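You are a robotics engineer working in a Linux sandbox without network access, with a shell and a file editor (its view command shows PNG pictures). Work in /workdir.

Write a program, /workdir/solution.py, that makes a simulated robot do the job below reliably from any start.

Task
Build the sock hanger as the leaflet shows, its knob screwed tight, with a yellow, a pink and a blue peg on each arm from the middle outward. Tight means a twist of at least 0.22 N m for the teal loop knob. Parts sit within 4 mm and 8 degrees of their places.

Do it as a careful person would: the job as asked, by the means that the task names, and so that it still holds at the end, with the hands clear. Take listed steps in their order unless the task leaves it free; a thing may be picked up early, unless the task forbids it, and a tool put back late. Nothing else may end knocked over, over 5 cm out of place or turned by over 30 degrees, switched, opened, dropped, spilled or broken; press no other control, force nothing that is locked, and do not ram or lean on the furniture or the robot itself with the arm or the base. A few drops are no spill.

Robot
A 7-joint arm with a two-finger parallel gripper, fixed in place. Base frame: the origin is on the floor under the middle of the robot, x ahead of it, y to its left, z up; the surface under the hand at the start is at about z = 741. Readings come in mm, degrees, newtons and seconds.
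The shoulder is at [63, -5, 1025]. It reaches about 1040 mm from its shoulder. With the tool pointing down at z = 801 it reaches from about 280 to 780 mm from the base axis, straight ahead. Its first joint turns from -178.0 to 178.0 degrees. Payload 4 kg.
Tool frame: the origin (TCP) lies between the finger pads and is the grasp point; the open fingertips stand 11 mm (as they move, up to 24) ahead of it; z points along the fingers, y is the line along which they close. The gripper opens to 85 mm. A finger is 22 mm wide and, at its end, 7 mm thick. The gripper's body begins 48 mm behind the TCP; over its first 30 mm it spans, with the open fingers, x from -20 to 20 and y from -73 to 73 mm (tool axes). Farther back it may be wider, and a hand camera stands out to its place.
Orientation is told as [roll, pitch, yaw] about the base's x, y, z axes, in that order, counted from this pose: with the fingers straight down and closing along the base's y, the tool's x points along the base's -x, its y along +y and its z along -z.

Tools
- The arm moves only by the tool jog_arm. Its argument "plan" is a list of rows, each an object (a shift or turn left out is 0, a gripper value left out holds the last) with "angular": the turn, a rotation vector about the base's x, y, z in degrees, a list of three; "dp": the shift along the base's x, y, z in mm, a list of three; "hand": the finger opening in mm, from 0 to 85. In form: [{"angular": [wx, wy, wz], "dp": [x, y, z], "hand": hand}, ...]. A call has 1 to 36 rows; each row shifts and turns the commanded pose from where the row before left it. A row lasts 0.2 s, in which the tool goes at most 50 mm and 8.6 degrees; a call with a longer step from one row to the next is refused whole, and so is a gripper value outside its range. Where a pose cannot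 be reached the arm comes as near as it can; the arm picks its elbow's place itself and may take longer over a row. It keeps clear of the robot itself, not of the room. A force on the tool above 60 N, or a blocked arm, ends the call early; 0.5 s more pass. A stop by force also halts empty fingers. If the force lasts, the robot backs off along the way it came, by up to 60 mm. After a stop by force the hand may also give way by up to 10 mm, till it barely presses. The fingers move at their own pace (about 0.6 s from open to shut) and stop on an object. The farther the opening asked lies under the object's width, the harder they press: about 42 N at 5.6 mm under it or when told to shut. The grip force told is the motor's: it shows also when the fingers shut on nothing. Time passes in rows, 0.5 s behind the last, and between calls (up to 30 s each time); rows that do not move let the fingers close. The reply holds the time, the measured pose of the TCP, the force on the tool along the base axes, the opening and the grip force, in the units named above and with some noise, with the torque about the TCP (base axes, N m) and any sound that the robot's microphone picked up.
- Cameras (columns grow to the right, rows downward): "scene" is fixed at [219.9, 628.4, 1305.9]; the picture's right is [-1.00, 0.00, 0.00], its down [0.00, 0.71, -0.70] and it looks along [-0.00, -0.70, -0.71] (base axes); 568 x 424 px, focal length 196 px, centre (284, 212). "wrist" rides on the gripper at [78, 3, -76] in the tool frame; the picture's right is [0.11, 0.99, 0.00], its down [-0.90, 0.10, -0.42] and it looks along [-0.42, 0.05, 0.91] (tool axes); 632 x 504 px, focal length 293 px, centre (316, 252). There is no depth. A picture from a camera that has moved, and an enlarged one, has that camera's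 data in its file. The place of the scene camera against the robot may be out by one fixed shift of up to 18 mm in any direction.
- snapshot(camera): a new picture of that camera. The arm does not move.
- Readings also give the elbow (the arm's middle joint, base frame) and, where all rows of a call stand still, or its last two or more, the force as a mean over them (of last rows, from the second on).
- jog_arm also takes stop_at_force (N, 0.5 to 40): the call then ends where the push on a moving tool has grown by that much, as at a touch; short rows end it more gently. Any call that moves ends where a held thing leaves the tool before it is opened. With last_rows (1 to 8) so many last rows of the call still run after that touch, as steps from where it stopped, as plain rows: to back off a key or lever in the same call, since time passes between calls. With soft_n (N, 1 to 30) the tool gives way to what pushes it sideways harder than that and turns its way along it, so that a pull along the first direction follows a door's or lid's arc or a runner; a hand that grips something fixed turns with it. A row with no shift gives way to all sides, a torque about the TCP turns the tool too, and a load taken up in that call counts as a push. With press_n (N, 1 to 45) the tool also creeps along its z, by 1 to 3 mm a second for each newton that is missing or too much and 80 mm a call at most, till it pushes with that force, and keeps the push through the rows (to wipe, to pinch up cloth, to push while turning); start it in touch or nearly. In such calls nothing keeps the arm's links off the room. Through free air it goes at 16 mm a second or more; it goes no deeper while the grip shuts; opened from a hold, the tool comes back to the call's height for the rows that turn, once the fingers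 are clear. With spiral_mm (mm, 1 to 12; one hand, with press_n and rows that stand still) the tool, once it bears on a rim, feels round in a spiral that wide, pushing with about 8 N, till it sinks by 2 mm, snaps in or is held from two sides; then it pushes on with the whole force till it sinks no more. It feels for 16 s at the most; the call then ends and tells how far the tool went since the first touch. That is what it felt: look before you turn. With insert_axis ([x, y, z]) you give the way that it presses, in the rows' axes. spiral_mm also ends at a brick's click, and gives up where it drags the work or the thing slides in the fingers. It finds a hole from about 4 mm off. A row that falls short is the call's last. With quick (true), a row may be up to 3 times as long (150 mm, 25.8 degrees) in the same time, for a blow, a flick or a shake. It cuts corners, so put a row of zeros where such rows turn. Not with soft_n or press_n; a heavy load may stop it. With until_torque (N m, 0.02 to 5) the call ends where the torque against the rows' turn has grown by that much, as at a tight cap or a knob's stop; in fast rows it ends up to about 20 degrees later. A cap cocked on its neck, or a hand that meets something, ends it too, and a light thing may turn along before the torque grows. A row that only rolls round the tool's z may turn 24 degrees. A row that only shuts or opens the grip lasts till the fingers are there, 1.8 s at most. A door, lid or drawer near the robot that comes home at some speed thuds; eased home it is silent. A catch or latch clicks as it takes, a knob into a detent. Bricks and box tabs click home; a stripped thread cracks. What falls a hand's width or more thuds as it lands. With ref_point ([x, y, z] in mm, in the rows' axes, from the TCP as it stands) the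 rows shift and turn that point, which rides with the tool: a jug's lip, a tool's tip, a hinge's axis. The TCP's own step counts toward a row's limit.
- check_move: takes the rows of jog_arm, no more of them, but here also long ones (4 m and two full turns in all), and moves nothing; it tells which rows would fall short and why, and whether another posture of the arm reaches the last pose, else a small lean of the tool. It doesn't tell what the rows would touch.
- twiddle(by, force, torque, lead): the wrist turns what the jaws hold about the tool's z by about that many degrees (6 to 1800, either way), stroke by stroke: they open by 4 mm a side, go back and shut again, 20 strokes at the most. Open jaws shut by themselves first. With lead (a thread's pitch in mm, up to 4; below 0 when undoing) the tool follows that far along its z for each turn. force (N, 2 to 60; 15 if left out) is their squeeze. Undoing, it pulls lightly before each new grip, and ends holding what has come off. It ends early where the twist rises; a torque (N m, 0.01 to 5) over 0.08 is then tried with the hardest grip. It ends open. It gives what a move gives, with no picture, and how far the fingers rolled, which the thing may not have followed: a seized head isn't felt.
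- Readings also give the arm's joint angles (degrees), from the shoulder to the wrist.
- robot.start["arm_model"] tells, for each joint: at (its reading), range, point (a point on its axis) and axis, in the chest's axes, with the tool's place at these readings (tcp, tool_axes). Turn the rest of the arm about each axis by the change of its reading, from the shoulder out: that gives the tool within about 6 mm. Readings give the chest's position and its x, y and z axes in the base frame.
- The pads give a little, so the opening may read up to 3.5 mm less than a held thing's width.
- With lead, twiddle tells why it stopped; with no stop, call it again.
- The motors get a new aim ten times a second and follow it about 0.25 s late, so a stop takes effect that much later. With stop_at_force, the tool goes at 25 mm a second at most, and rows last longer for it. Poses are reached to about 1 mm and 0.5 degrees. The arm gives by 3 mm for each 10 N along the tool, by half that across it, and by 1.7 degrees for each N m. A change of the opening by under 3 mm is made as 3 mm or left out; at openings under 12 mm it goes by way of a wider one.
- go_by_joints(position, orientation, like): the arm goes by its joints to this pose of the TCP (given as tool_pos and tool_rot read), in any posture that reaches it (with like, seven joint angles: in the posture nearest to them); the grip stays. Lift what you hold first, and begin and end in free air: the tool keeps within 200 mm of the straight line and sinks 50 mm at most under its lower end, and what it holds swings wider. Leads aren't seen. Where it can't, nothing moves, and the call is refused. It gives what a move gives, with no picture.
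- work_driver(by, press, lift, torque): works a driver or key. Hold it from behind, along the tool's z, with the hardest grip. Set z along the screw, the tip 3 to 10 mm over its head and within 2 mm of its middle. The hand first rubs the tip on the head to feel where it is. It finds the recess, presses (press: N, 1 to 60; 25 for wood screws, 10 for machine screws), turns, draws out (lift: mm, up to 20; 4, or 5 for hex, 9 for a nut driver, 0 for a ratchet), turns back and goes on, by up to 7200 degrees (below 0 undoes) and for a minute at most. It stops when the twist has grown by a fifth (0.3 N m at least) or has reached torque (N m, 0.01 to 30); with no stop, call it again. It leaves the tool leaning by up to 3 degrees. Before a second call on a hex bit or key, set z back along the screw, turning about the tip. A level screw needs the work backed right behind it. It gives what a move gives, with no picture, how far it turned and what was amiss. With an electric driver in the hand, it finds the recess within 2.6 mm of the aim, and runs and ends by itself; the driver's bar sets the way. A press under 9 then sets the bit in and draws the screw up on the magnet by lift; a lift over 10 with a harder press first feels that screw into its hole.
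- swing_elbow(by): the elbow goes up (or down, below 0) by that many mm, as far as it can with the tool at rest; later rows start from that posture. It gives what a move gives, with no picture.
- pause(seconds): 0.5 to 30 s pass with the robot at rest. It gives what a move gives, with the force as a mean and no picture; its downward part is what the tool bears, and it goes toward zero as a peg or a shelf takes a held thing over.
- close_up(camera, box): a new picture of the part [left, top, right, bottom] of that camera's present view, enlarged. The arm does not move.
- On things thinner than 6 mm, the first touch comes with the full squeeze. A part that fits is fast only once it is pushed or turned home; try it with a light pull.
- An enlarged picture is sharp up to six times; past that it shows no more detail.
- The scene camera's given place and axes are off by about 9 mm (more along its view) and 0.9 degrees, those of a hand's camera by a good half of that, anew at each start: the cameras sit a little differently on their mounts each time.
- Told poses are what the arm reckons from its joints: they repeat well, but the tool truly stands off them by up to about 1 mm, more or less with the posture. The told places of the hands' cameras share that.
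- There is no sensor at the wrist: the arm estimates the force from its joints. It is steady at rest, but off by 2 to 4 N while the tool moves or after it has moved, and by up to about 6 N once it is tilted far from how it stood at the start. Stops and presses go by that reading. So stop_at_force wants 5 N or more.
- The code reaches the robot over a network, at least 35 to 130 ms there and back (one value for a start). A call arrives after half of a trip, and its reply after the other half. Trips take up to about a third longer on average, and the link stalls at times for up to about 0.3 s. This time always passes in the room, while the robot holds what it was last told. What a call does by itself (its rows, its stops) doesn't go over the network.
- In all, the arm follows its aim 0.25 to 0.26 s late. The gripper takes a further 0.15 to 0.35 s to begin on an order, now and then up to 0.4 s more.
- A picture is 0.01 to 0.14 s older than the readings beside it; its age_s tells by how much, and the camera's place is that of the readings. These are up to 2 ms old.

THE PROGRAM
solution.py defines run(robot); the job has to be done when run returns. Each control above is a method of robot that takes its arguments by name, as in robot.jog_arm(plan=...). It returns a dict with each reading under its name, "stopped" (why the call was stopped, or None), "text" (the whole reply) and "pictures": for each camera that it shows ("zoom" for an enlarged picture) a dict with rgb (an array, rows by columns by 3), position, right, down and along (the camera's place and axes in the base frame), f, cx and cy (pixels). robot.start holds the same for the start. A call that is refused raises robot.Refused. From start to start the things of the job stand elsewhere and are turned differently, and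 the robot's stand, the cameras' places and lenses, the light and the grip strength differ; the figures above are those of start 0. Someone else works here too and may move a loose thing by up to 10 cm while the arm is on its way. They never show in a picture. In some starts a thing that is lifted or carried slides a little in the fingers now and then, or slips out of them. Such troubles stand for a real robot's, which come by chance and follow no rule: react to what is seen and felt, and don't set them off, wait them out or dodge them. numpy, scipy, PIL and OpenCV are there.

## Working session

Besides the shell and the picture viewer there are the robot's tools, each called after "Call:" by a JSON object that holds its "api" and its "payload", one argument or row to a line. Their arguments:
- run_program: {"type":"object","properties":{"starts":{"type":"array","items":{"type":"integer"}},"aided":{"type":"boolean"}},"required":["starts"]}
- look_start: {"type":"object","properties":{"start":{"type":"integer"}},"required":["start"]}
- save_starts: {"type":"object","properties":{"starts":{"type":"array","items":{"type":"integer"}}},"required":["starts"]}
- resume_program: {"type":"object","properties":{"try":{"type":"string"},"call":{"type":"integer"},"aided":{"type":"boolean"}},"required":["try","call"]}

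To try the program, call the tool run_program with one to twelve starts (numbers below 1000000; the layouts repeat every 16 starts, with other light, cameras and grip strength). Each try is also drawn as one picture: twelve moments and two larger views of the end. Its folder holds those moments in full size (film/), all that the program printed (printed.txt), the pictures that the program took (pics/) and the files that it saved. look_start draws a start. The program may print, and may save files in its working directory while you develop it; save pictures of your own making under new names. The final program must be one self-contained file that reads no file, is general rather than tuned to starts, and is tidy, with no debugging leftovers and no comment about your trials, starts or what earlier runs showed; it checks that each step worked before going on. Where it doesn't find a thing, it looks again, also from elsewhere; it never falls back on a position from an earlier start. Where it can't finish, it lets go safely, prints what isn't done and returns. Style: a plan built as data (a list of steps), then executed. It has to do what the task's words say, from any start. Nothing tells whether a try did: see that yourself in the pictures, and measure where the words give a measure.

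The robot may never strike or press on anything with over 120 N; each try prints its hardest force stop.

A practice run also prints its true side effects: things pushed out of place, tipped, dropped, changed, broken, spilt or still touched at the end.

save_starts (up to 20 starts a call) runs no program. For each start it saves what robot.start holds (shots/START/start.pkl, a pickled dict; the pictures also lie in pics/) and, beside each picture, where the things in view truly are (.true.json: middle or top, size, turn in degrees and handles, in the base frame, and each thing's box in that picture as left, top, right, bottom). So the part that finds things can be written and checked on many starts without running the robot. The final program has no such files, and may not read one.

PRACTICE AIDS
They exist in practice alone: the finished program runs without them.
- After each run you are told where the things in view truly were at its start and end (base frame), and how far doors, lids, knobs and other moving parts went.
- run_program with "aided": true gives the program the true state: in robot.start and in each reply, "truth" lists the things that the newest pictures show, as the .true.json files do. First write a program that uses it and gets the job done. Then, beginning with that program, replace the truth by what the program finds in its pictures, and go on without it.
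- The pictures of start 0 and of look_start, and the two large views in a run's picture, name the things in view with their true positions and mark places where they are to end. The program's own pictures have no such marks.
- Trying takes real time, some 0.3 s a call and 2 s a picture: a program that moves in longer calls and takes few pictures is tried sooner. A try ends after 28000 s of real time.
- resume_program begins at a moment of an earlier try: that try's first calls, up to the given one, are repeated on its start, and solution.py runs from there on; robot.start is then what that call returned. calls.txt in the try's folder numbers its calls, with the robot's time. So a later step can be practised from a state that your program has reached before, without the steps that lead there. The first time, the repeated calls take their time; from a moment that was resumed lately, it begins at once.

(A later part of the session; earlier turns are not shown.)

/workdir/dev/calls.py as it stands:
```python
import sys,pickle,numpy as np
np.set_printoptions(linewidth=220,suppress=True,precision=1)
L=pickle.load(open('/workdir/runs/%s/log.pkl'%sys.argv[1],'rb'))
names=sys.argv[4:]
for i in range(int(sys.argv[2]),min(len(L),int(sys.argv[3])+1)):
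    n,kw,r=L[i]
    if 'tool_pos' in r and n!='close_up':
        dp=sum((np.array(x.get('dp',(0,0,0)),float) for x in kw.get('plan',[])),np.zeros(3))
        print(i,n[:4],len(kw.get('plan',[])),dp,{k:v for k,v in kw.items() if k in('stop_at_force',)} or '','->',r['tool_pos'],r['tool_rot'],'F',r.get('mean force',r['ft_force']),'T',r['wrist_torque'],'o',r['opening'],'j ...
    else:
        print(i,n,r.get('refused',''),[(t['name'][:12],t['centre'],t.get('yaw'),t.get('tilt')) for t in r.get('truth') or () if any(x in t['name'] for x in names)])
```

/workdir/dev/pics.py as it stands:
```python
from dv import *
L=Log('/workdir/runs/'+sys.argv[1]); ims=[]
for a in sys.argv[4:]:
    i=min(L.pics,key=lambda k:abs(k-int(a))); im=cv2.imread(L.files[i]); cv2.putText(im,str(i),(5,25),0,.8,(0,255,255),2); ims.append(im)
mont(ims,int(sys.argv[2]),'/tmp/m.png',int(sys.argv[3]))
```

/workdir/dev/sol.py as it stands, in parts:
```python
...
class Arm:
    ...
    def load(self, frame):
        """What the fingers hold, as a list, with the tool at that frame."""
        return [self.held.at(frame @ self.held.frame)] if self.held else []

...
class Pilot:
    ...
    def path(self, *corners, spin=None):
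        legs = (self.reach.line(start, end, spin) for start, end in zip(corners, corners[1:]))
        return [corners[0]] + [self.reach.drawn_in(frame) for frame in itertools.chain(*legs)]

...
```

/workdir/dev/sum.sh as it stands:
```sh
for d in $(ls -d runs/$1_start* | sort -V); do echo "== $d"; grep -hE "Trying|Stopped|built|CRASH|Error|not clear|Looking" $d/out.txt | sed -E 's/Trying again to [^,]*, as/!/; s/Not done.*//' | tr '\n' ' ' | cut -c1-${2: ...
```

```bash
cd /workdir && awk -F'[][]' '$2>=235' runs/021_start28/out.txt | cut -c1-220 | head -60; python3 dev/calls.py 021_start28 270 290 | cut -c1-250
```

```text
[239]   shut 54.20 [ 0.1  0.7 -0.1  0.   0.2  0.2] [-1.14 -2.4   1.7 ]
[243]   hanger [-0.8  0.2 -0.   0.   0.   0.1] 1.00
[245]   held [-0.4  0.2 -0.8  0.8 -0.4 -0.3] 0.90 54.20 
[245]   host [-0.2 -0.1  0.  -0.   0.   0.1] 0.98
[247]   held [ 0.   0.  -0.1  0.4 -0.2 -0.1] 0.90 54.20 
[247]   host [-0.  -0.2  0.  -0.   0.   0. ] 0.98
[250]   entered 3.50 [ 0.13 -0.41 -3.83] [-2.68 -2.21  3.1 ]
[251]   entered 6 [ 0.63 -0.11 -6.03] [-2.71 -2.39  3.33]
[253]   held [ 0.   0.   0.   0.1 -0.3 -0.1] 0.96 54.20 
[253]   down 1 [-0.3  0.   2.8 -0.1 -0.  -0.1] [0.93 0.17 1.15]
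[256]   sighting cover [-0.1 -0.1  3.4 -1.1  0.6 75. ] 0.92
[256] SAVED knob
[256] take knob [549.9 123.1 761.2  73.9  88.6 167.4] grip [-11.9   0.   27.2 180.   35.  180. ] 32.08 0.60 10
[261]   by joints [54.8, 49.5, 21.8, 45.4, 31.1, 117.5, -114.2] [  47.19   48.94    0.     44.97   43.25  122.18 -121.45] None
[264]   seen [-0.4 -0.3  0.8 -0.3 -0.2 -0.5] 0.64
[269]   shut 31.90 [ 0.1 -0.1  0.5 -0.1 -0.3  0.3] [-2.13  1.14  3.15]
[273]   hanger [ 0.7 -0.1 -0.   0.   0.  -0.2] 0.89
[275]   held [ 0.2  0.2 -0.3  0.1  0.1  0. ] 0.63 31.90 
[275]   host [ 0.5  0.1 -0.   0.  -0.   0. ] 0.71
[277]   held [  0.1  -0.   -0.   -0.    0.2 165.1] 0.66 31.90 
[277]   host [ 0.   0.2 -0.   0.   0.   0. ] 0.66
[280]   stir 3.50 [ -7.94 -12.96   6.12] [ 0.95 -3.48  9.22]
[281]   stir 3.50 [ -7.34 -14.56   0.42] [ 3.22 -2.5   0.3 ]
[282]   entered 3.50 [ -7.94 -13.56   1.42] [-0.28 -4.01 -0.06]
[284] Trying again to set the knob on the stud, as the arm does not get where it is sent (it falls short).
[284] set down [642.6 408.9 754.8   0.    0.  123.4]
[285] Trying again to set the knob on the stud, as the arm does not get where it is sent (it falls short).
[285] set down [642.6 408.9 754.8   0.    0.  123.4]
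[286] Trying again to set the knob on the stud, as the arm does not get where it is sent (it falls short).
[286] set down [642.6 408.9 754.8   0.    0.  123.4]
[287] Trying again to set the knob on the stud, as the arm does not get where it is sent (it falls short).
[287] set down [642.6 408.9 754.8   0.    0.  123.4]
[288] Trying again to set the knob on the stud, as the arm does not get where it is sent (it falls short).
[288] set down [642.6 408.9 754.8   0.    0.  123.4]
[289] Stopped, as the arm does not get where it is sent (it falls short). Not done: set the knob on the stud; screw the knob tight; hang a yellow peg in each inner slot; hang a pink peg in each middle slot; hang a blue p
[289] set down [642.6 408.9 754.8   0.    0.  123.4]
[290] The hand is not clear, as the arm does not get where it is sent (it falls short).
270 jog_ 7 [ 0.  0. 44.]  -> [548.6, 150.8, 817.6] [1.0, 54.1, 94.2] F [-1.89, -2.37, 0.46] T [0.48, 0.1, 0.1] o 31.9 j [  50   66   21   66   25   84 -132]  
271 jog_ 10 [-33.4  30.1 209.8]  -> [515.2, 180.7, 1027.5] [1.0, 54.1, 94.2] F [-2.08, -1.0, 0.88] T [0.39, 0.01, 0.25] o 31.9 j [  54   50   22   59   28  104 -121]  
272 jog_ 21 [175.3 -37.6  -1.4]  -> [690.2, 143.8, 1025.7] [0.1, -35.4, 44.2] F [-0.63, -2.64, 1.54] T [0.27, 0.12, 0.14] o 31.9 j [   4   30    4   81  -36   47 -118]  
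273 close_up  []
274 jog_ 5 [  1.   -0.4 -47.6]  -> [691.3, 143.2, 978.1] [0.5, -35.0, 44.0] F [-0.88, -2.86, -0.08] T [0.4, 0.02, 0.38] o 31.9 j [   3   33    2   85  -38   42 -113]  
275 close_up  []
276 jog_ 4 [ 0.2  0.3 -8.7] {'stop_at_force': 7.0} -> [691.6, 143.4, 969.5] [-0.1, -35.4, 44.3] F [-0.11, -2.3, 1.68] T [0.15, 0.35, 0.38] o 31.9 j [   3   33    2   86  -39   40 -111]  
277 close_up  []
278 jog_ 32 [14.1 19.3 -4. ] {'stop_at_force': 7.0} -> [696.9, 151.1, 969.4] [7.0, -8.2, -17.1] F [-0.8, -2.7, 5.2] T [0.42, -0.07, 0.26] o 31.9 j [  40   70  104   59  -88  104 -176]  
279 jog_ 21 [ 8.8 11.6 -5.9] {'stop_at_force': 7.0} -> [696.9, 150.9, 969.4] [7.0, -8.2, -17.2] F [-0.7, -2.3, 4.9] T [0.42, -0.09, 0.25] o 31.9 j [  40   70  104   59  -87  104 -176]  
280 jog_ 5 [ 0.   0.  -4.5]  -> [697.8, 149.7, 968.6] [7.1, -8.6, -17.3] F [0.95, -3.48, 9.22] T [0.41, -0.08, 0.27] o 31.9 j [  40   69  101   60  -84  102 -175]  
281 jog_ 33 [0. 0. 0.]  -> [698.4, 148.1, 962.9] [6.9, -8.5, -17.4] F [3.22, -2.5, 0.3] T [0.02, -0.25, 0.09] o 31.9 j [  40   69  100   60  -84  101 -175]  
282 jog_ 33 [0. 0. 0.]  -> [697.8, 149.1, 963.9] [7.1, -8.1, -17.0] F [-0.28, -4.01, -0.06] T [0.17, -0.07, 0.22] o 31.9 j [  40   70  102   60  -86  103 -175]  
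283 jog_ 4 [ 0.   0.  14.6]  -> [696.9, 151.1, 971.6] [7.2, -8.0, -16.9] F [-1.5, -2.2, 1.2] T [0.45, 0.02, 0.22] o 31.9 j [  40   69  102   58  -86  104 -176]  
284 jog_ 5 [ 0.   0.  64.7]  -> [695.8, 152.3, 976.8] [7.2, -8.0, -16.4] F [-0.5, -1.5, 1.4] T [0.28, 0.08, 0.06] o 31.9 j [  40   68  102   58  -86  104 -175]  
285 jog_ 5 [-0.  -0.  59.5]  -> [694.8, 153.7, 981.6] [6.7, -8.1, -15.9] F [-1.5, -1.2, 0.9] T [0.18, -0.08, -0.01] o 31.9 j [  40   68  102   57  -85  104 -175]  
286 jog_ 5 [ 0.   0.  54.6]  -> [693.9, 154.1, 985.9] [6.7, -8.1, -15.9] F [-2.9, -1.9, 0.0] T [0.33, -0.3, 0.03] o 31.9 j [  40   68  102   57  -85  104 -176]  
287 jog_ 5 [ 0.   0.  50.3]  -> [694.4, 154.7, 989.6] [6.8, -8.1, -15.4] F [-0.3, -2.7, 0.2] T [0.43, 0.07, 0.07] o 31.9 j [  40   67  102   56  -85  105 -176]  
288 jog_ 5 [ 0.   0.  46.6]  -> [692.8, 155.6, 993.2] [6.7, -8.1, -15.4] F [-0.4, -1.9, 0.4] T [0.44, 0.14, 0.06] o 31.9 j [  40   67  102   56  -84  105 -176]  
289 jog_ 5 [-0.  0. 43.]  -> [692.8, 155.4, 997.3] [6.8, -8.1, -14.9] F [-1.4, -0.8, 1.5] T [0.19, -0.09, 0.08] o 31.9 j [  39   67  102   56  -84  105 -176]  
290 jog_ 4 [-0.   0.  38.9]  -> [691.5, 157.7, 1001.2] [6.5, -8.5, -14.5] F [-1.6, -2.0, 2.6] T [0.4, -0.17, 0.0] o 31.9 j [  40   66  102   56  -84  105 -175]  
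```

```bash
cd /workdir && cat src/30_scene.py src/60_scout.py
```

```text
# ---------------------------------------------------------------- what is where

ON_TABLE = (8, 8, 1, 0.2, 0.2, 4)
HANGING = (4, 4, 0.02, 0.02, 0.02, 10)
STANDING = (5, 5, 0.02, 0.01, 0.01, 3)


def hangs(part):
    return part.kind in PEGS and part.frame[2, 2] > 0.9


class Scene:
    """The table's height, the fixtures, the loose parts and the hanger as far as it is built."""

    def __init__(self):
        self.table = ROUGH_TABLE
        self.scale = 1.0
        self.kinds = {}
        self.fixtures = {}
        self.loose = []
        self.hanger = {}

    @property
    def stand(self):
        return self.hanger["stand"]

    def things(self, *but):
        return [thing for thing in (*self.fixtures.values(), *self.loose, *self.hanger.values()) if thing not in but]

    def clearance(self, moving, *but):
        return min([moving.bottom - self.table, ROOMY] + [thing.clearance(moving) for thing in self.things(*but)])

    def refit(self, thing, views, slack, reach=4.0, offset=(0, 0, 0)):
        """The thing as the views show it, with a quality that also counts its colour."""
        others = self.things(thing)
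        seen = fit(thing.at(shift(*offset) @ thing.frame), views, slack, reach, others)
        return seen.at(seen.frame, seen.quality * min(1, 1.15 * fill(seen, views, others)))

    def locate(self, thing, views, slack, offsets):
        """Refits the thing, and if that leaves doubt, also from the offsets."""
        seen = self.refit(thing, views, slack)
        if seen.quality < 0.8 and len(offsets):
            other = best(self.refit(thing, views, slack, offset=offset) for offset in offsets)
            return other if other.quality > seen.quality + 0.08 else seen
        return seen

    def righted(self, part, views, *but):
        """The part, or the arm rolled over if the views show its tenon's edges on the other side."""
        def shown(arm):
            bar, tenon = arm.shape.solids
            tenon = Thing("tenon", Shape("any", [tenon], extras=[bar]), arm.frame)
            return sum(np.sum(find_edges(tenon, view, 0.8, self.things(*but)).weights - 0.65) for view in views)

        if part.kind != "arm":
            return part
        note("  righted", shown(part) - shown(part.at(part.frame @ self.kinds["arm"].twins[0])))  #D
        return max(part, part.at(part.frame @ self.kinds["arm"].twins[0], part.quality), key=shown)

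    def rested(self, part):
        """The part's frame, raised by the little that would leave it sunk into the table or the tray."""
        supports = [self.fixtures["tray"].clearance(part)] if "tray" in self.fixtures else []
        sunk = -min(0, part.bottom - self.table, *supports)
        return shift(z=sunk if sunk < 4 else 0) @ part.frame

    def hanger_at(self, frame):
        return [thing.at(frame @ inverse(self.stand.frame) @ thing.frame) for thing in self.hanger.values()]

    def fit_hanger(self, frame, views):
        stand, *riders = self.hanger_at(frame)
        return fit(stand, views, STANDING, 5, self.things(*self.hanger.values()), riders=riders)

    def move_hanger(self, frame):
        for thing, moved in zip(self.hanger.values(), self.hanger_at(frame)):
            thing.frame = moved.frame

    def find_hanger(self, views):
        """The stand, wherever near its last place the views show it with what it carries."""
        stand, frames = self.stand, []
        bars = [Solid(carry(inverse(stand.frame) @ thing.frame, thing.shape.solids[0].points))
                for thing in self.hanger.values() if thing.kind == "arm"]
        rests = [stand.frame @ turn(z=yaw) for yaw in range(0, 360, 4)]
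        for view in views:
            chart = Chart(view, stand.frame[:3, 3], 320, 2.5)
            frames += spot_hub(chart, stand.shape, stand.frame[2, 3], 2)
            if bars:
                frames += [frame for _, frame in chart.spot(Shape("teal", bars), rests, likeness(chart.rgb, "teal"), 3)]
        found = best(self.fit_hanger(frame, views) for frame in frames + [stand.frame])
        twins = [self.fit_hanger(found.frame @ turn(z=yaw), views) for yaw in (0, 90, 180, 270)]
        return max(twins, key=lambda twin: twin.quality - gap(twin.frame, stand.frame)[1] / 1500)

    def spots(self, name, views, middle, half):
        """Guesses at things of a kind on the table, the rack or the hanger near a point, the likeliest first."""
        kind, spots = self.kinds[name], []
        floors = self.table + self.scale * np.array([0, RAIL_HEIGHT + MAT_HEIGHT, HUB_HEIGHT + BAR_HEIGHT])
        floor = floors[np.argmin(np.abs(floors + 20 - middle[2]))]
        for view in views:
            chart = Chart(view, (*middle[:2], floor + 20), half, half / 120, self.things())
            like = likeness(chart.rgb, kind.shape.colour, rare=True)
            for (lie, height), first in itertools.product(kind.rests, (0, 180)):
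                rests = [shift(z=floor + height) @ turn(z=yaw) @ lie @ shift(*-kind.shape.middle)
                         for yaw in range(first, first + 180, kind.yaw_step)]
                spots += chart.spot(kind.shape, rests, like, 5)
        return [Thing(name, kind.shape, frame, score) for score, frame in sorted(spots, key=lambda spot: -spot[0])]

    def find(self, name, views, middle, half, slack=(6, 6, 10, 8, 8, 8)):
        """The things of a kind, not known so far, that the views show near a point; the surest first."""
        def settled(guess):
            thing = self.refit(self.refit(guess, views, slack, 5), views, slack, 3)
            return thing.at(thing.frame, thing.quality * (0.8 if thing.bottom < self.table - 5 else 1))

        def covers(front, thing):
            core = carry(thing.frame, thing.shape.core)
            return np.mean([front.hides(view.eye, core, 2, beyond=9) for view in views]) > 0.45

        tried, found = [], []
        for guess in self.spots(name, views, middle, half):
            if sum(covers(thing, guess) * (1 + 4 * (thing.quality > 0.75)) for thing in tried) < 8:
                tried.append(settled(guess))
        for thing in sorted(tried, key=lambda thing: -thing.quality):
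            if thing.quality > 0.3 and not any(covers(better, thing) for better in found):
                twins = [settled(thing.at(thing.frame @ twin)) for twin in self.kinds[name].twins]
                found.append(self.righted(best([thing] + twins), views))
        return sorted(found, key=lambda thing: -thing.quality)

    def mats(self, name, views, middle, half):
        return [fit(guess, views, ON_TABLE, 8, self.things()) for guess in self.spots(name, views, middle, half)]

    def hooks(self, rack):
        """The frames in which pegs hang in the rack."""
        return [rack.frame @ shift(*self.scale * np.array([rail * RAIL_PITCH, place * PEG_PITCH, RAIL_HEIGHT])) @ turn(z=90)
                for rail in (-1, 0, 1) for place in (-1.5, -0.5, 0.5, 1.5)]

    def pegs_on(self, rack, views):
        """The pegs that the views show hanging in the rack."""
        pegs, others = [], self.things(*self.loose) + [rack]
        for frame in self.hooks(rack):
            colours = colours_at(carry(frame, rectangle(3, 12, HEAD_HEIGHT - 2)), views, others)
            for name in PEGS:
                shape = self.kinds[name].shape
                if len(colours) and likeness(colours[None], shape.colour).mean() > 0.45:
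                    pegs.append(Thing(name, shape, frame))
        return pegs
# ---------------------------------------------------------------- finding things

KIT = {"arm": 4, "cover": 1, "knob": 1, **dict.fromkeys(PEGS, 4)}
SWEEPS = [(520, (70, 47, 24, 1)), (440, (-50, -25, 0, 25, 50, 75))]
ROUND_THE_HUB = [(270, 210), (270, 270), (200, 210), (90, 210), (90, 270), (150, 240)]


class Scout:
    """Looks about and keeps the scene up to date."""

    def __init__(self, pilot):
        self.pilot, self.arm, self.scene = pilot, pilot.arm, pilot.scene
        self.overviews = []

    def survey(self):
        """Finds the stand, the leaflet, the rack and the tray, with the parts on them."""
        self.arm.grip(85)
        self.overviews = []
        wanted = {"leaflet": self.find_leaflet, "rack": self.find_rack, "tray": self.find_tray}
        for radius, bearings in SWEEPS:
            for heading in bearings:
                self.pilot.travel(shift(*self.arm.reach.shoulder[:2], self.scene.table + 390) @ turn(z=heading)
                                  @ shift(radius) @ turn(y=-10) @ turn(z=-90) @ DOWN)
                self.overviews.append(self.arm.look())
            try:
                if not self.scene.hanger:
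                    self.find_stand()
                for name, finder in wanted.items():
                    if name not in self.scene.fixtures:
                        self.scene.fixtures[name] = finder()
                return
            except Trouble as trouble:
                print(f"Looking again, as {trouble}.")
        raise Trouble("the kit was not found")

    def find_stand(self):
        """Finds the stand and, on it, the camera's seat and colour cast and the kit's size."""
        arm, scene = self.arm, self.scene
        sightings = [(view, find_hub(view, (*view.eye[:2], ROUGH_TABLE + HUB_HEIGHT), 330)) for view in self.overviews]
        if not any(hub for _, hub in sightings):
            raise Trouble("the stand is not in sight")
        top, close = best(hub for _, hub in sightings if hub).frame[:3, 3], []
        for spin, distance in 3 * ROUND_THE_HUB:
            close.append(self.pilot.look_at(top + circle(55, 0), distance, close[-4:], [spin]))
            hub = find_hub(close[-1], top, 70)
            sightings += [(close[-1], hub)] if hub else []
            hub = hub or find_hub(arm.look(), top, 180)
            top = hub.frame[:3, 3] if hub else top
            sightings = [(view, hub) for view, hub in sightings if hub and np.linalg.norm((hub.frame[:3, 3] - top)[:2]) < 35]
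            if sum(view in close for view, _ in sightings) >= 5:
                fix, hub, scale, sway = calibrate(sightings)
                note("calibrate", len(sightings), fix, hub, scale * 100, sway)  #D
                if sway < 1.5 and abs(scale - 1) < 0.1:
                    break
                sightings = sightings[-4:]
        else:
            raise Trouble("the views of the stand do not agree")
        scene.hanger = {"stand": Thing("stand", stand_shape(scale), hub),
                        "foot": Thing("foot", foot_shape(scale), hub @ shift(z=-scale * HUB_HEIGHT))}
        scene.table, scene.scale, scene.kinds = hub[2, 3] - scale * HUB_HEIGHT, scale, kinds_of(scale)
        close = [view for view, _ in sightings[-5:]]
        for view in close:
            view.correct(fix, 1)
        white = np.median(colours_at(carry(hub, scale * circle(HUB_RADIUS - 3, 0)), close), axis=0)
        arm.fix, arm.balance = fix, white.mean() / white
        for view in self.overviews:
            view.correct(fix, arm.balance)

    def find_leaflet(self):
        leaflet = find_leaflet(self.overviews, np.r_[self.scene.stand.middle[:2], self.scene.table])
        if leaflet.quality < 0.5:
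            raise Trouble("the leaflet is not in sight")
        return leaflet

    def under(self, view):
        return np.r_[view.eye[:2], self.scene.table]

    def find_rack(self):
        def likeliest(racks, views):
            return max(racks, key=lambda rack: 8 * rack.quality + len(scene.pegs_on(rack, views)))

        scene = self.scene
        racks = [rack for view in self.overviews for rack in scene.mats("rack", [view], self.under(view), 420)]
        if racks:
            rack = likeliest(racks, self.overviews)
            views = self.two_views(rack.middle + 35 * UP, 160)
            rack = likeliest([fit(rack.at(rack.frame @ shift(x)), views, ON_TABLE, 8) for x in range(-96, 97, 8)], views)
            pegs = scene.pegs_on(rack, views)
            note("rack", rack.frame, rack.quality, len(pegs))  #D
            if len(pegs) > 8:
                scene.loose += pegs
                return rack
        raise Trouble("the rack of pegs is not in sight")

    def find_tray(self):
        scene = self.scene
        arms = [fit(guess, [view]) for view in self.overviews
                for guess in scene.spots("arm", [view], self.under(view), 380)[:12]]
        if not arms or best(arms).quality < 0.4:
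            raise Trouble("the arms are not in sight")
        middle = np.median([arm.middle for arm in arms if arm.quality > 0.75 * best(arms).quality], axis=0)
        middle += 35 * self.arm.reach.outward(middle)
        views = self.two_views(middle, 220)
        for name in ("arm", "cover", "knob"):
            self.take_stock(name, views, middle, 260)
        trays = scene.mats("tray", views, middle, 260)
        if not trays or best(trays).quality < 0.5:
            raise Trouble("the tray is not in sight")
        scene.fixtures["post"] = Thing("post", post_shape(scene.scale), best(trays).frame)
        return best(trays)

    def two_views(self, middle, radius):
        views = []
        for _ in range(2):
            views.append(self.pilot.look_at(middle + circle(radius, 0, 16), 170 + 0.85 * radius, views,
                                            but=self.scene.loose))
        return views

    def missing(self, name):
        return KIT[name] - sum(thing.kind == name for thing in self.scene.things() + self.arm.load(self.arm.frame))

    def take_stock(self, name, views, middle, half):
        """Notes the parts of a kind that the views show, with a closer look at doubtful ones."""
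        scene = self.scene
        for part in scene.find(name, views, middle, half):
            if not self.missing(name):
                break
            if part.quality < 0.8:
                closer = self.two_views(part.middle, part.radius + 15)
                part = best([part] + scene.find(name, closer, part.middle, part.radius + 40))
            note("stock", name, part.frame, part.quality)  #D
            if part.quality > 0.6:
                scene.loose.append(part.at(scene.rested(part)))

    def restock(self, near):
        """Looks round a point, then elsewhere, till every part of the kit is accounted for."""
        scene = self.scene
        tray, rack = (scene.fixtures[name].middle for name in ("tray", "rack"))
        low = [np.r_[place[:2], scene.table + 20] for place in (near, scene.stand.middle, tray, rack, *near + circle(210, 0, 6))]
        for middle in low[:4] + [scene.stand.middle + 45 * UP, rack + 77 * UP] + low[4:]:
            try:
                views = self.two_views(middle, 170)
            except Trouble:
                continue
            for part in list(scene.loose):
                core, others = carry(part.frame, part.shape.core), scene.things(part)
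                if not hangs(part) and all(view.shows(core, others).mean() > 0.5 for view in views):
                    seen = scene.refit(part, views, (6, 6, 6, 6, 6, 6))
                    part.frame = scene.rested(seen)
                    if seen.quality < 0.6:
                        scene.loose.remove(part)
            for peg in scene.pegs_on(scene.fixtures["rack"], views):
                known = any(np.linalg.norm(peg.middle - part.middle) < 15 for part in scene.loose)
                if self.missing(peg.kind) and not known and scene.refit(peg, views, HANGING).quality > 0.55:
                    scene.loose.append(peg)
            for name in filter(self.missing, KIT):
                self.take_stock(name, views, middle, 200)
            if not any(map(self.missing, KIT)):
                return

    def check_hanger(self, glance=False):
        """Makes sure of where the hanger stands; tells whether it has been moved.

        A glance is skipped where the camera has no good view of it.
        """
        scene, before = self.scene, self.scene.stand.frame
        points = np.vstack([carry(thing.frame, thing.shape.case.points) for thing in scene.hanger.values()])
        if glance and self.arm.vantage(self.arm.frame).shows(scene.hanger["foot"].points).mean() < 0.6:
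            return False
        seen = scene.fit_hanger(before, [self.arm.look(points)])
        note("  hanger", inverse(before) @ seen.frame, seen.quality)  #D
        if seen.quality > 0.6 and glance:
            return False
        for _ in range(2):
            if seen.quality < 0.6:
                seen = scene.find_hanger(self.two_views(before[:3, 3], 260))
                note("  hanger sought", inverse(before) @ seen.frame, seen.quality)  #D
        if seen.quality < 0.5:
            raise Trouble("the stand is not in sight")
        scene.move_hanger(seen.frame)
        return max(gap(before, seen.frame)) > 3
```

```bash
cd /workdir && awk -F'[][]' '$2>=325 && $2<=480' runs/021_start29/out.txt | grep -vE "entered|host|SAVED" | cut -c1-160 | head -40; python3 dev/calls.py 021_start29 358 366 | cut -c1-250; cat dev/moves.py
```

```text
[326]   wring [-0.06  0.32] -0.06
[337]   wring [0.03 0.32 0.29 0.36 0.34 0.26 0.29 0.11 0.15] -0.06
[342]   wring [-0.07  0.25  0.34] -0.11
[342] twists [0.31 0.29 0.27 0.01 0.38 0.21 0.45] [ 0.15 -0.13  0.04]
[347]   hanger [ 0.9 -2.5 -0.  -0.  -0.  -2.9] 0.63
[351]   sighting arm 1 [-0.8 -0.3  1.  -0.9  0.2  1.3] 0.98
[351]   sighting arm 2 [-0.8 -0.   0.2  0.2  0.1  0.4] 1.00
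[351]   sighting arm 3 [-0.2  0.5  0.3  0.5  0.  -0.7] 0.96
[351]   sighting arm 4 [-0.2 -0.3  0.3 -0.3 -0.   0.7] 1.00
[351]   sighting cover [  -1.1   -0.4    0.9   -0.6    1.6 -179.9] 1.00
[351]   sighting knob [-0.2 -0.3  1.1 -0.2  0.2  4.8] 0.99
[351] take yellow peg [715.2 149.7 815.   -0.    0.  -80.5] grip [  0.    0.   26.5 180.    0.   90. ] 11.28 0.00 10
[354]   hanger [-0.7 -0.2 -0.  -0.  -0.  -0.1] 0.98
[356]   seen [ 0.4  0.3  0.  -0.  -0.   6.7] 0.94
[361]   shut 11.20 [ 0.4 -0.  -0.1  0.2 -0.4  0.4] [ 0.37 -0.12  0.37]
[364] Trying again to hang a yellow peg in each inner slot, as the yellow peg slipped out of the fingers.
[366]   hanger [-0.3 -0.3 -0.   0.  -0.   0. ] 0.98
[370]   sighting yellow peg on arm 1 [ 0.1 -0.   0.  -0.1 -0.   0. ] 0.00
[370]   sighting yellow peg on arm 2 [ 0.  0. -0. -0.  0.  0.] 0.00
[370]   sighting yellow peg on arm 3 [ 0.1 -0.2  0.   0.  -0.   0. ] 0.00
[370]   sighting yellow peg on arm 4 [-0.  0. -0. -0. -0. -0.] 0.00
[377] stock yellow peg [589.4 194.1 754.2 -81.5  86.6 108.4] 0.90
[377] take yellow peg [730.9  56.5 815.   -0.    0.  -80.5] grip [  0.    0.   26.5 180.    0.   90. ] 11.28 0.00 10
[381]   hanger [-0.9  0.4 -0.   0.   0.  -0. ] 0.99
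[383]   seen [-0.2 -0.2  0.  -0.   0.   0.1] 1.00
[388]   shut 11.20 [-0.3 -0.2 -0.4 -0.2 -0.1 -0.1] [-0.54  0.81  1.02]
[392]   hanger [ 0.1 -0.1 -0.   0.   0.   0. ] 0.98
[394]   held [ 0.7  2.3 -0.1 -1.1 -0.2 -0. ] 0.75 11.20 
[396]   held [-0.3 -2.9 -5.7  0.4 -0.2  0. ] 0.92 11.20 
[407]   pressed 5 5.70 9.37
[408]   down 1 [-0.   0.1  0.7 -0.   0.4  0. ] [-0.61  0.19  6.67]
[411]   sighting yellow peg on arm 2 [-0.8  0.3  1.  -0.2 -0.2  0.5] 0.99
[411] take yellow peg [644.3  89.8 815.1  -0.    0.  -80.5] grip [  0.    0.   26.5 180.    0.   90. ] 11.28 0.00 10
[415]   hanger [-0.7 -0.1 -0.   0.   0.  -0.1] 0.99
[417]   seen [-0.1 -0.1  0.  -0.  -0.   0.1] 1.00
[422]   shut 11.20 [ 0.3  0.4  0.3 -0.2  0.1  0. ] [-1.12  0.78  0.87]
[426]   hanger [-0.5  0.4 -0.   0.  -0.   0. ] 0.95
[428]   held [ 0.4  0.3  0.4 -0.1 -0.3  0. ] 0.93 11.20 
[430]   held [ 0.1  0.1  0.1 -0.1  0.2  0.1] 0.94 11.20 
[439]   pressed 3 6.79 10.39
358 jog_ 5 [ -0.1  -0.1 -13.4] {'stop_at_force': 7.0} -> [715.4, 149.2, 860.0] [0.0, 0.0, -163.7] F [1.29, 1.07, 0.94] T [-0.2, 0.15, 0.0] o 31.8 j [14 60  3 42 -3 78  5]  
359 jog_ 5 [  0.2   0.1 -14.5] {'stop_at_force': 7.0} -> [715.4, 149.3, 845.3] [0.0, 0.0, -163.7] F [0.27, 1.95, -0.16] T [-0.21, -0.06, -0.01] o 31.5 j [14 61  3 43 -3 76  5]  
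360 jog_ 3 [ 0.2  0.1 -3.8] {'stop_at_force': 7.0} -> [716.0, 149.5, 841.5] [-0.2, -0.4, -164.2] F [0.41, 0.12, 0.64] T [0.07, 0.09, -0.05] o 31.8 j [14 61  3 42 -3 77  4]  
361 jog_ 3 [0. 0. 0.]  -> [716.0, 149.5, 841.6] [-0.2, -0.4, -164.2] F [0.37, -0.12, 0.37] T [0.07, 0.04, 0.02] o 11.2 j [14 61  3 42 -3 77  4]  
362 jog_ 8 [ 0.   0.  56.8]  -> [716.3, 149.9, 898.5] [-0.2, -0.4, -164.2] F [-0.67, -0.16, 0.1] T [0.01, -0.29, -0.04] o 11.2 j [14 59  3 36 -3 85  4]  
363 jog_ 8 [-19.5  -4.4 181.2]  -> [696.5, 145.3, 1080.1] [0.2, 7.8, -164.1] F [-0.49, -0.16, 0.99] T [0.03, -0.06, 0.1] o 11.2 j [13 46  3 31 -2 95  4]  
364 jog_ 20 [-146.6  195.2   -0.4]  -> [650.7, 205.9, 1079.8] [-3.4, 4.4, 158.4] F [-0.2, -1.3, -0.6] T [0.14, -0.14, -0.03] o 0.0 j [ 22  43   9  37  -6  95 -38] stopped in row 7: the held thing left the tool; the commanded pose is now the measured 
365 jog_ 3 [0. 0. 0.]  -> [650.7, 205.9, 1080.1] [-3.4, 4.4, 158.5] F [-0.06, -1.43, -0.45] T [0.14, -0.12, -0.03] o 85.0 j [ 22  43   8  37  -6  95 -38]  
366 close_up  []
import pickle,glob,sys,os,numpy as np
for d in sorted(sum((glob.glob('/workdir/runs/%s_start*'%r) for r in sys.argv[1:]),[])):
    L=pickle.load(open(d+'/log.pkl','rb')); known=[]; out=[]; tool=None; held=False; lastrel=-9
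    for i,(n,kw,r) in enumerate(L):
        if 'tool_pos' in r: tool=np.array(r['tool_pos'])
        h=[x['hand'] for x in kw.get('plan',[]) if 'hand' in x]
        if h: 
            if held and h[0]>0: lastrel=i
            held=h[0]==0
        prev=L[i-1][2].get('truth') or () if i else ()
        cur=r.get('truth') or ()
        for t in cur:
            c=np.array(t['centre']); same=[k for k in known if k[0]==t['name']]
            if not any(np.linalg.norm(k[1]-c)<6 for k in same):
                n_all=4 if ('peg' in t['name'] or 'hanger arm' in t['name']) else 1
                if len(same)>=n_all and not ((held or i-lastrel<3) and np.linalg.norm(c-tool)<90): out.append((i,round(r.get('time',0)),t['name'].split()[-1],t['centre'],t['yaw'],t['tilt'],'tool dist %.0f'%np.linalg.norm(c-tool)))
                known.append((t['name'],c))
    print(os.path.basename(d)); [print('   ',*o) for o in out[:9]]
```

```bash
cd /workdir && cat > dev/t50.py <<'E'
# how much do the pegs in the rack shift over a run?
import pickle,glob,sys,os,numpy as np
for d in sorted(sum((glob.glob('/workdir/runs/%s_start*'%r) for r in sys.argv[1:]),[])):
    L=pickle.load(open(d+'/log.pkl','rb')); known=[]; out=[]
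    for i,(n,kw,r) in enumerate(L):
        ds=[]
        for t in r.get('truth') or ():
            if 'peg' not in t['name']: continue
            c=np.array(t['centre'])
            if not 775<c[2]<806: continue
            k=[k for k in known if np.linalg.norm(k-c)<22]
            if k: ds.append(np.linalg.norm(k[0]-c)); k[0][:]=c
            else: known.append(c)
        if len(ds)>1 and np.median(ds)>1.1: out.append((i,np.round(np.median(ds),1),np.round(max(ds),1)))
    print(os.path.basename(d),*[tuple(map(float,o)) for o in out])
E
python3 dev/t50.py 019 020 021; python3 dev/pics.py 021_start21 3 520 505 510 511 512 535 536; python3 - <<'E'
import pickle
L=pickle.load(open('/workdir/runs/021_start21/log.pkl','rb'))
for i in (509,510,511): print(L[i][2]['text'][:700]); print([ (t['name'][:6],t['centre'],t['yaw']) for t in L[i][2]['truth'] if 'peg' in t['name']])
E
```

```text
019_start10
019_start11
019_start12
019_start13
019_start14
019_start15
019_start2
019_start3
019_start5
019_start7
019_start8
019_start9
020_start0
020_start1
020_start10
020_start11
020_start12
020_start13
020_start14
020_start2
020_start4
020_start5
020_start6
020_start7
021_start15
021_start16 (386.0, 1.4, 2.0)
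021_start17
021_start18
021_start21 (511.0, 10.4, 13.9)
021_start23
021_start27
021_start28
021_start29
021_start3
021_start8
021_start9
time: 1022.0
tool_pos: [597.5, -90.0, 841.7]
tool_rot: [0.0, 0.2, 164.9]
ft_force: [-0.7, 0.2, 2.8]
mean force: [-0.67, 0.15, 2.65]
wrist_torque: [0.02, -0.27, -0.1]
opening: 31.6
grasp_force: 0.0
joint angles: [-3.6, 43.1, 10.6, 82.5, -8.8, 55.0, 1.4]
elbow: [347.0, -23.9, 1330.8]
joints allow a turn about the tool's z of: [210.0, -220.0]
chest position: [0.1, -0.0, 1024.8]
chest axes: [[1.0, 0.0, 0.0], [0.0, 1.0, 0.0], [0.0, 0.0, 1.0]]
[('yellow', [521.0, 243.0, 901.0], 153.0), ('yellow', [506.0, -178.0, 798.0], 92.0), ('yellow', [596.0, -90.0, 798.0], 75.0), ('yellow', [619.0, 274.0, 901.0], 62.0), ('pink h', [515.0, -83.0, 798.0], -97.0), ('pink h', [668.0, -193.0, 798.0], 78.0), ('pink h', [511.0, -130.0, 798.0], 75.0), ('pink h', [601.0, -43.0, 798.0], 89.0), ('blue h', [587.0, -186.0, 798.0], 79.0)]
time: 1023.8
tool_pos: [597.6, -89.9, 841.8]
tool_rot: [0.0, 0.3, 165.0]
ft_force: [-0.5, 0.4, 3.0]
mean force: [-0.65, 0.28, 2.94]
wrist_torque: [0.02, -0.28, -0.08]
opening: 11.6
grasp_force: 21.2
joint angles: [-3.6, 43.1, 10.6, 82.5, -8.8, 55.0, 1.4]
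elbow: [347.1, -23.1, 1330.9]
joints allow a turn about the tool's z of: [210.0, -220.0]
chest position: [0.1, -0.0, 1024.8]
chest axes: [[1.0, 0.0, 0.0], [0.0, 1.0, 0.0], [0.0, 0.0, 1.0]]
[('yellow', [521.0, 243.0, 901.0], 153.0), ('yellow', [506.0, -178.0, 798.0], 92.0), ('yellow', [596.0, -90.0, 798.0], 75.0), ('yellow', [619.0, 274.0, 901.0], 62.0), ('pink h', [515.0, -83.0, 798.0], -97.0), ('pink h', [668.0, -193.0, 798.0], 78.0), ('pink h', [511.0, -130.0, 798.0], 75.0), ('pink h', [601.0, -43.0, 798.0], 89.0), ('blue h', [587.0, -186.0, 798.0], 79.0)]
time: 1026.0
tool_pos: [597.8, -89.7, 899.2]
tool_rot: [-0.1, 0.1, 165.0]
ft_force: [-1.3, -0.8, 1.1]
mean force: [-1.31, -0.79, 1.16]
wrist_torque: [0.08, -0.28, -0.15]
opening: 11.6
grasp_force: 20.4
joint angles: [-3.4, 39.1, 11.1, 78.4, -7.8, 63.3, 0.6]
elbow: [324.9, -20.9, 1351.1]
joints allow a turn about the tool's z of: [210.0, -220.0]
chest position: [0.1, -0.0, 1024.8]
chest axes: [[1.0, 0.0, 0.0], [0.0, 1.0, 0.0], [0.0, 0.0, 1.0]]
[('yellow', [521.0, 243.0, 901.0], 153.0), ('yellow', [499.0, -166.0, 798.0], 87.0), ('yellow', [596.0, -89.0, 855.0], 75.0), ('yellow', [619.0, 274.0, 901.0], 62.0), ('pink h', [516.0, -73.0, 798.0], -101.0), ('pink h', [658.0, -196.0, 798.0], 73.0), ('pink h', [507.0, -119.0, 798.0], 72.0), ('pink h', [606.0, -41.0, 798.0], 79.0), ('blue h', [578.0, -181.0, 798.0], 74.0)]
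```

View /tmp/m.png

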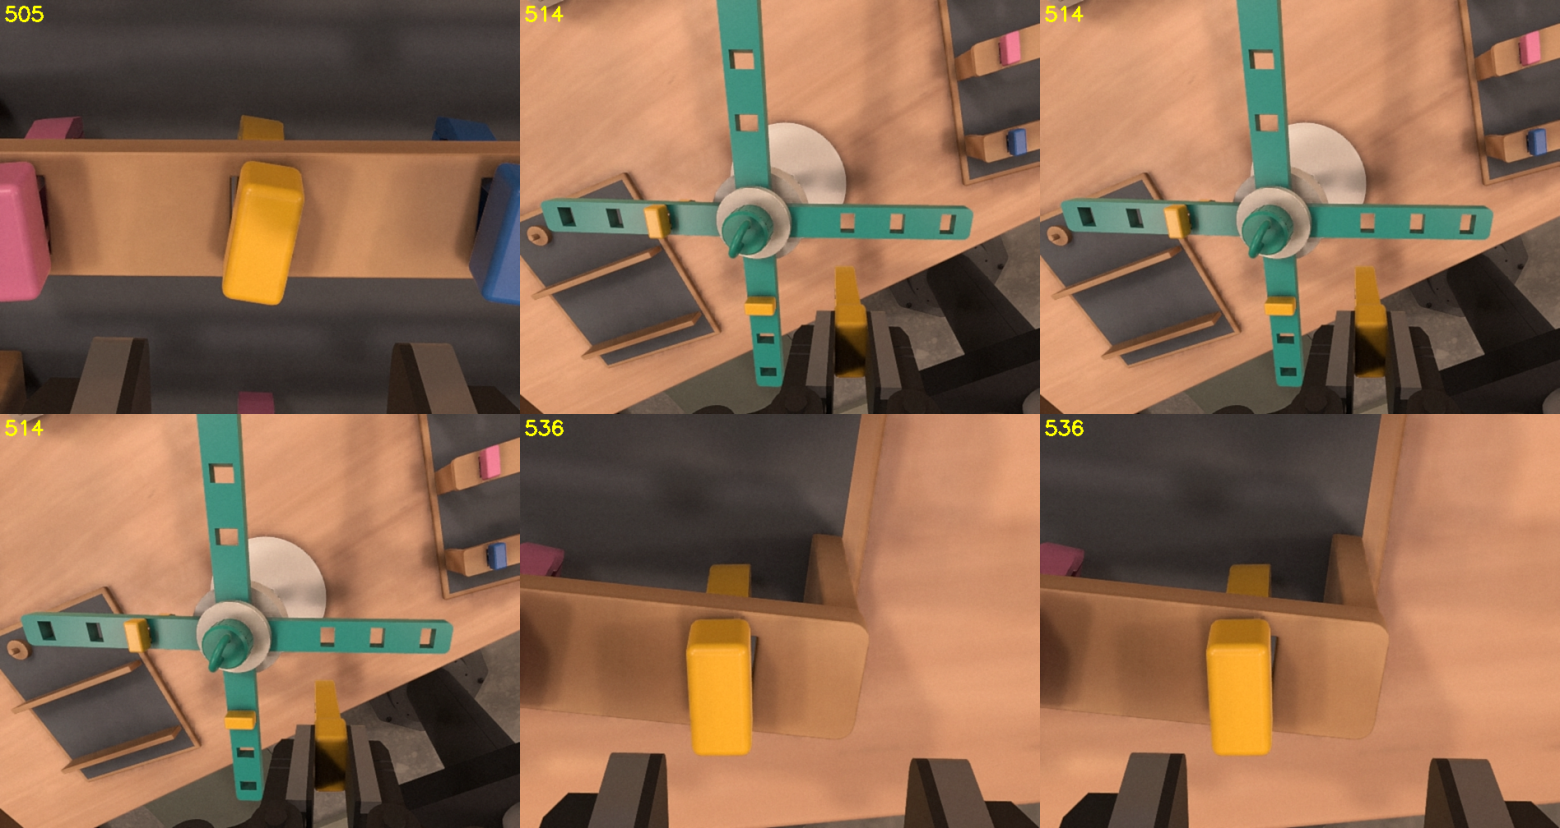

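```bash
cd /workdir && for s in 3 8 9 15 16 17 18 21 23 27 29; do echo "== $s $(grep -h ' rack ' runs/021_start$s/out.txt | cut -c1-90)"; grep -hE "wring" runs/021_start$s/out.txt | sed -E 's/^\[[0-9]+\] +wring//; s/ +/ /g' | tr '\n' ';' | cut -c1-900; echo; done; python3 dev/calls.py 021_start27 276 300 knob stand | cut -c1-330
```

```text
== 3 [36] rack [518.2 -64.6 757.2   0.2   0.  -12.4] 0.60 12
 [0.03 0.16 0.31 0.24 0.28 0.29 0.16 0.29 0.27] 0.22; [0.18 0.1 0.17 0.22 0.25 0.31 0.26 0.23 0.27] 0.11; [0.21 0.32 0.39 0.52 0.49 0.48 0.41 0.66] 0.23; [-0.23 0.15] -0.07; [-0.03 0.15 0.29 0.42] -0.02;

== 8 [37] rack [477.2 -58.6 759.    0.   -0.   -1.9] 0.48 12
 [0.24 0.25 0.32 0.37 0.22 0.41 0.33 0.52 0.37] 0.12; [0.15 0.4 0.61] 0.21; [0.24 0.53 0.68] 0.08;

== 9 [37] rack [643.  -46.9 740.7  -0.1   0.   16.2] 0.51 12
 [ 0.02 0.1 -0.09 0.13 0.07 -0.02 0.15 0.06 0.04] -0.04; [0. 0.02 0.36 0.19 0.19 0.19 0.29 0.29 0.25] -0.14; [0.1 0.11 0.15 0.09 0.16 0.36 0.52] 0.04;

== 15 [38] rack [641.  -25.  748.8   0.   -0.1 170.2] 0.42 12
 [-0.09 0.09 0.19 0.13 0.19 0.2 0.21 0.35] -0.05; [-0.17 0.33] -0.07;

== 16 [37] rack [491.3 -94.7 751.1  -0.1   0.  -17.1] 0.50 12
 [-0.21 0.16 -0.03 0.23] 0.05; [-0.04 0.22 0.35] -0.04; [0.06 0.31 0.27 0.38 0.39 0.35 0.26 0.18 0.16] -0.14; [-0.03 0.18 0.17 0.34 0.47] 0.00;

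== 17 [31] rack [ 583.4 -172.8  756.6   -0.2    0.2  -11.3] 0.49 12
 [0.11 0.21 0.05 0.14 0.25 0.16 0.17 0.26 0.2 ] 0.15; [0.02 0.19 0.24 0.2 0.32 0.49] 0.10; [0.16 0.35 0.38 0.39 0.38 0.38 0.46 0.56] 0.17;

== 18 [44] rack [ 521.4  -49.6  750.1    0.    -0.  -177.2] 0.51 12
 [-0.13 0.23 -0.09 -0.13 -0.01 -0.06 0.01 0.07 0.06] 0.00; [-0.06 -0.16 -0.19 0. 0.1 0.15 0.17 0.13 0.15] -0.03; [-0.12 0.26] -0.02; [-0.01 0.29 0.15 0.11 0.22 0.4 ] 0.00; [-0.09 0.09 -0.01 0.22 0.3 ] -0.12;

== 21 [41] rack [ 595.6 -113.1  757.7   -0.     0.1  174.7] 0.48 12
 [-0.17 -0.13 -0.17 0.05 0.05 0.05 0. -0.02 -0.23] -0.42; [-0.36 0.09] -0.09; [-0.26 0.09 0.21] -0.07; [-0.27 0. 0.02 0.17] -0.16; [-0.24 -0.11 0.01 0.08 0.09 -0.03 -0.16 -0.05 -0.05] -0.22; [-0.17 0.06 -0.31 0.01 0.08 -0.03 0.17 0.04 0.01] -0.23; [ 0. 0.1 -0.13 -0.05 0.11 -0.08 0.14 0.07 -0.02] -0.23; [-0.15 -0.03 -0.05 0.04 -0.02 0.11 0.17 -0.08 -0.02] -0.32; [-0.03 0.15 -0.08 0. 0.13 0.01 0.07 0.05 -0.02] -0.23; [-0.28 -0.07 0.06 0. 0.04 0.02 0.13] -0.18; [-0.03 0.07 -0.13 -0.01 -0.03 0.07 0.11 0.14 -0.08] -0.34; [-0.23 -0.05 -0.08 -0.31 -0.08 0.31] -0.10; [-0.34 0.12] -0.05; [-0.29 -0.06 -0.23 -0.06 0.03 -0.04 -0.17 0.07 0.24] 0.01; [-0.3 -0.07 0.09] -0.08; [-0.19 -0.13 -0.32 -0.27 -0.03 0.25] -0.27;

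== 23 [36] rack [ 508.5  -61.4  747.6   -0.1   -0.1 -172.6] 0.47 12
 [-0.12 0.09 0.16 0.16 0.12 0.29] 0.02; [-0.07 0.22 0.21 0.27 0.3 0.29 0.41] -0.06;

== 27 [31] rack [533.8  13.4 749.6  -0.1  -0.1 161.6] 0.46 12
 [-0.06 -0.06 -0.01 -0.04 0.12 0.02 0.07 0.13 0.03] -0.03; [-0.05 0.02 -0.08 -0.05 0.02 0.18 0.04 0.12 -0.06] -0.07; [0.04 0.24 0.2 0.04 0.06 0.07 0.01 0.05 0.16] 0.18; [-0.03 0.05 -0.13 -0.02 0.01 -0.08 0.07 0.1 -0.01] -0.10; [-0.03 -0.07 0.11 -0.1 -0.04 -0.02 0.02 0.01 0.1 ] 0.05; [ 0.06 0.04 0. 0.01 -0.08 -0.02 -0.08 -0.15 0. ] -0.07; [-0.06 0.04 0.02 0.13 -0.04 0.06 0.11 0.23 0.23] 0.11; [-0.01 0.06 0.08 0.1 0.07 0.18 0.21 0.2 0.3 ] 0.09; [-0.1 0.08 0.16 0.15 0.12 0.1 0.18 0.35] 0.02; [-0.14 0.38] 0.03; [0.05 0.41 0.28 0.19 0.32 0.29 0.24 0.37 0.31] -0.07;

== 29 [39] rack [ 648.1   66.6  758.8   -0.    -0.  -170.5] 0.52 12
 [0.01 0.07 0.11 0.03 0.12 0.19 0.25 0.18 0.28] -0.03; [-0.03 0.3 0.27 0.2 0.22 0.22 0.23 0.14 0.23] -0.06; [-0.15 0.37] 0.10; [0. 0.33 0.29 0.24 0.34 0.33 0.24 0.13 0.07] 0.06; [-0.06 0.32] -0.06; [0.03 0.32 0.29 0.36 0.34 0.26 0.29 0.11 0.15] -0.06; [-0.07 0.25 0.34] -0.11;

276 close_up  [('sock hanger ', [462.0, 345.0, 841.0], 47.0, 0), ('teal loop kn', [462.0, 345.0, 957.0], -43.0, 0)]
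277 jog_ 5 [-18.9  -6.6  46.2]  -> [485.4, 319.4, 1038.8] [-17.7, -46.7, 169.0] F [-0.5, -0.86, -2.27] T [0.28, -0.08, -0.42] o 43.9 j [  0  63 -63  44   4 105 -65]  
278 jog_ 3 [0. 0. 0.]  -> [485.4, 319.5, 1038.8] [-17.7, -46.7, 169.0] F [-0.64, -0.8, -1.72] T [0.3, -0.07, -0.44] o 54.1 j [  0  63 -63  44   4 105 -65]  
279 jog_ 26 [-24.9  27.3 -22.6]  -> [460.5, 346.0, 1016.4] [0.1, -0.1, -73.4] F [1.56, 0.29, 0.2] T [-0.21, 0.14, -0.22] o 54.1 j [ 10  52 -79  67  51  96  32]  
280 jog_ 5 [ 0.  0. 80.]  -> [460.8, 345.4, 1096.5] [0.1, -0.1, -73.4] F [0.91, 0.1, -0.9] T [-0.22, 0.23, 0.0] o 54.1 j [ 14  48 -79  54  49 106  37]  
281 go_b 0 [0. 0. 0.]  -> [460.0, 347.0, 1096.7] [0.0, -0.2, -73.0] F [0.6, 1.1, -2.0] T [-0.32, 0.37, -0.06] o 54.1 j [40 31 -2 55  1 94 66]  
282 jog_ 5 [  0.5  -0.2 -80.5]  -> [460.9, 346.8, 1016.0] [0.1, 0.0, -73.5] F [0.03, 0.6, -0.11] T [-0.2, 0.03, -0.1] o 54.1 j [39 32 -2 69  1 79 65]  
283 close_up  [('sock hanger ', [462.0, 345.0, 841.0], 47.0, 0), ('teal loop kn', [462.0, 345.0, 957.0], -43.0, 0)]
284 close_up  [('sock hanger ', [462.0, 345.0, 841.0], 47.0, 0), ('teal loop kn', [462.0, 345.0, 957.0], -43.0, 0)]
285 jog_ 3 [  0.6  -1.  -22.2]  -> [461.5, 345.3, 993.7] [-0.3, 0.4, -72.1] F [0.49, 0.87, -0.03] T [-0.31, 0.06, 0.1] o 54.1 j [38 32 -3 72  1 76 66]  
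286 jog_ 5 [  0.    0.5 -13.9] {'stop_at_force': 7.0} -> [461.6, 346.1, 980.1] [0.3, -0.2, -72.5] F [0.12, -0.03, 0.61] T [-0.06, 0.04, 0.05] o 54.1 j [39 33 -3 74  2 73 65]  
287 jog_ 5 [ -0.1  -0.3 -14.3] {'stop_at_force': 7.0} -> [461.8, 345.9, 965.6] [-0.2, 0.1, -72.5] F [1.24, -0.7, 1.39] T [-0.1, 0.26, 0.19] o 54.1 j [39 34 -3 75  2 72 66]  
288 jog_ 3 [-0.3 -0.1 -3.8] {'stop_at_force': 7.0} -> [460.9, 345.4, 961.6] [0.0, -0.1, -72.2] F [1.12, -0.61, 0.17] T [-0.04, 0.21, 0.22] o 54.1 j [39 34 -3 76  2 71 66]  
289 twid 0 [0. 0. 0.]  -> [461.8, 345.0, 959.9] [0.3, 0.2, 108.0] F [-0.1, 0.65, 0.26] T [-0.31, 0.13, 0.04] o 50.3 j [  53   35   22   76  -13   72 -103]  
290 twid 0 [0. 0. 0.]  -> [462.0, 345.1, 959.0] [1.1, -0.3, 107.0] F [1.18, -0.82, -0.7] T [0.07, 0.34, -0.09] o 50.3 j [  50   35   17   75  -11   72 -105]  
291 twid 0 [0. 0. 0.]  -> [462.3, 345.1, 956.3] [1.9, -0.3, 107.0] F [-0.16, -0.41, 0.76] T [-0.01, 0.05, -0.16] o 50.3 j [  49   35   16   75  -10   73 -106]  
292 twid 0 [0. 0. 0.]  -> [462.3, 345.0, 956.4] [1.7, -0.7, 123.7] F [0.18, 0.17, -0.14] T [-0.25, 0.23, 0.03] o 49.6 j [ 46  35  11  74  -8  73 -91] the twist at the wrist rose to the torque asked for 
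293 jog_ 23 [0. 0. 0.]  -> [462.2, 345.1, 955.9] [0.1, 0.0, -72.5] F [-0.36, -0.49, 0.44] T [-0.15, 0.09, 0.0] o 49.6 j [ 25  37 -28  76  17  72  54]  
294 jog_ 3 [0. 0. 0.]  -> [461.8, 345.1, 956.2] [0.0, 0.0, -72.5] F [-1.29, 0.04, 0.38] T [-0.13, 0.15, -0.06] o 34.0 j [ 25  37 -28  76  17  72  54]  
295 jog_ 3 [0. 0. 0.]  -> [461.8, 345.1, 956.2] [0.0, 0.0, -75.5] F [-0.74, 1.2, 0.31] T [-0.36, 0.1, -0.06] o 34.0 j [ 26  37 -27  76  17  72  51]  
296 jog_ 3 [0. 0. 0.]  -> [461.8, 345.1, 956.2] [0.0, 0.0, -78.4] F [1.28, -0.6, -0.38] T [-0.11, 0.24, -0.01] o 34.0 j [ 26  37 -26  76  16  72  49]  
297 jog_ 3 [0. 0. 0.]  -> [461.8, 345.1, 956.2] [0.0, 0.0, -81.3] F [1.46, 0.32, -1.15] T [-0.16, 0.28, -0.04] o 34.0 j [ 26  37 -26  76  16  72  46]  
298 jog_ 3 [0. 0. 0.]  -> [461.8, 345.1, 956.2] [0.0, 0.0, -84.1] F [1.05, -0.73, 0.17] T [0.03, 0.24, 0.12] o 34.0 j [ 27  36 -25  76  15  71  44]  
299 jog_ 3 [0. 0. 0.]  -> [461.8, 345.1, 956.2] [0.0, 0.0, -87.2] F [2.17, 0.01, -0.11] T [-0.23, 0.48, 0.02] o 34.0 j [ 27  36 -24  76  15  71  41]  
300 jog_ 3 [0. 0. 0.]  -> [461.8, 345.2, 956.4] [0.0, 0.0, -90.4] F [1.02, -0.94, 0.34] T [-0.12, 0.37, 0.07] o 33.7 j [ 27  36 -24  76  14  71  38]  
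```

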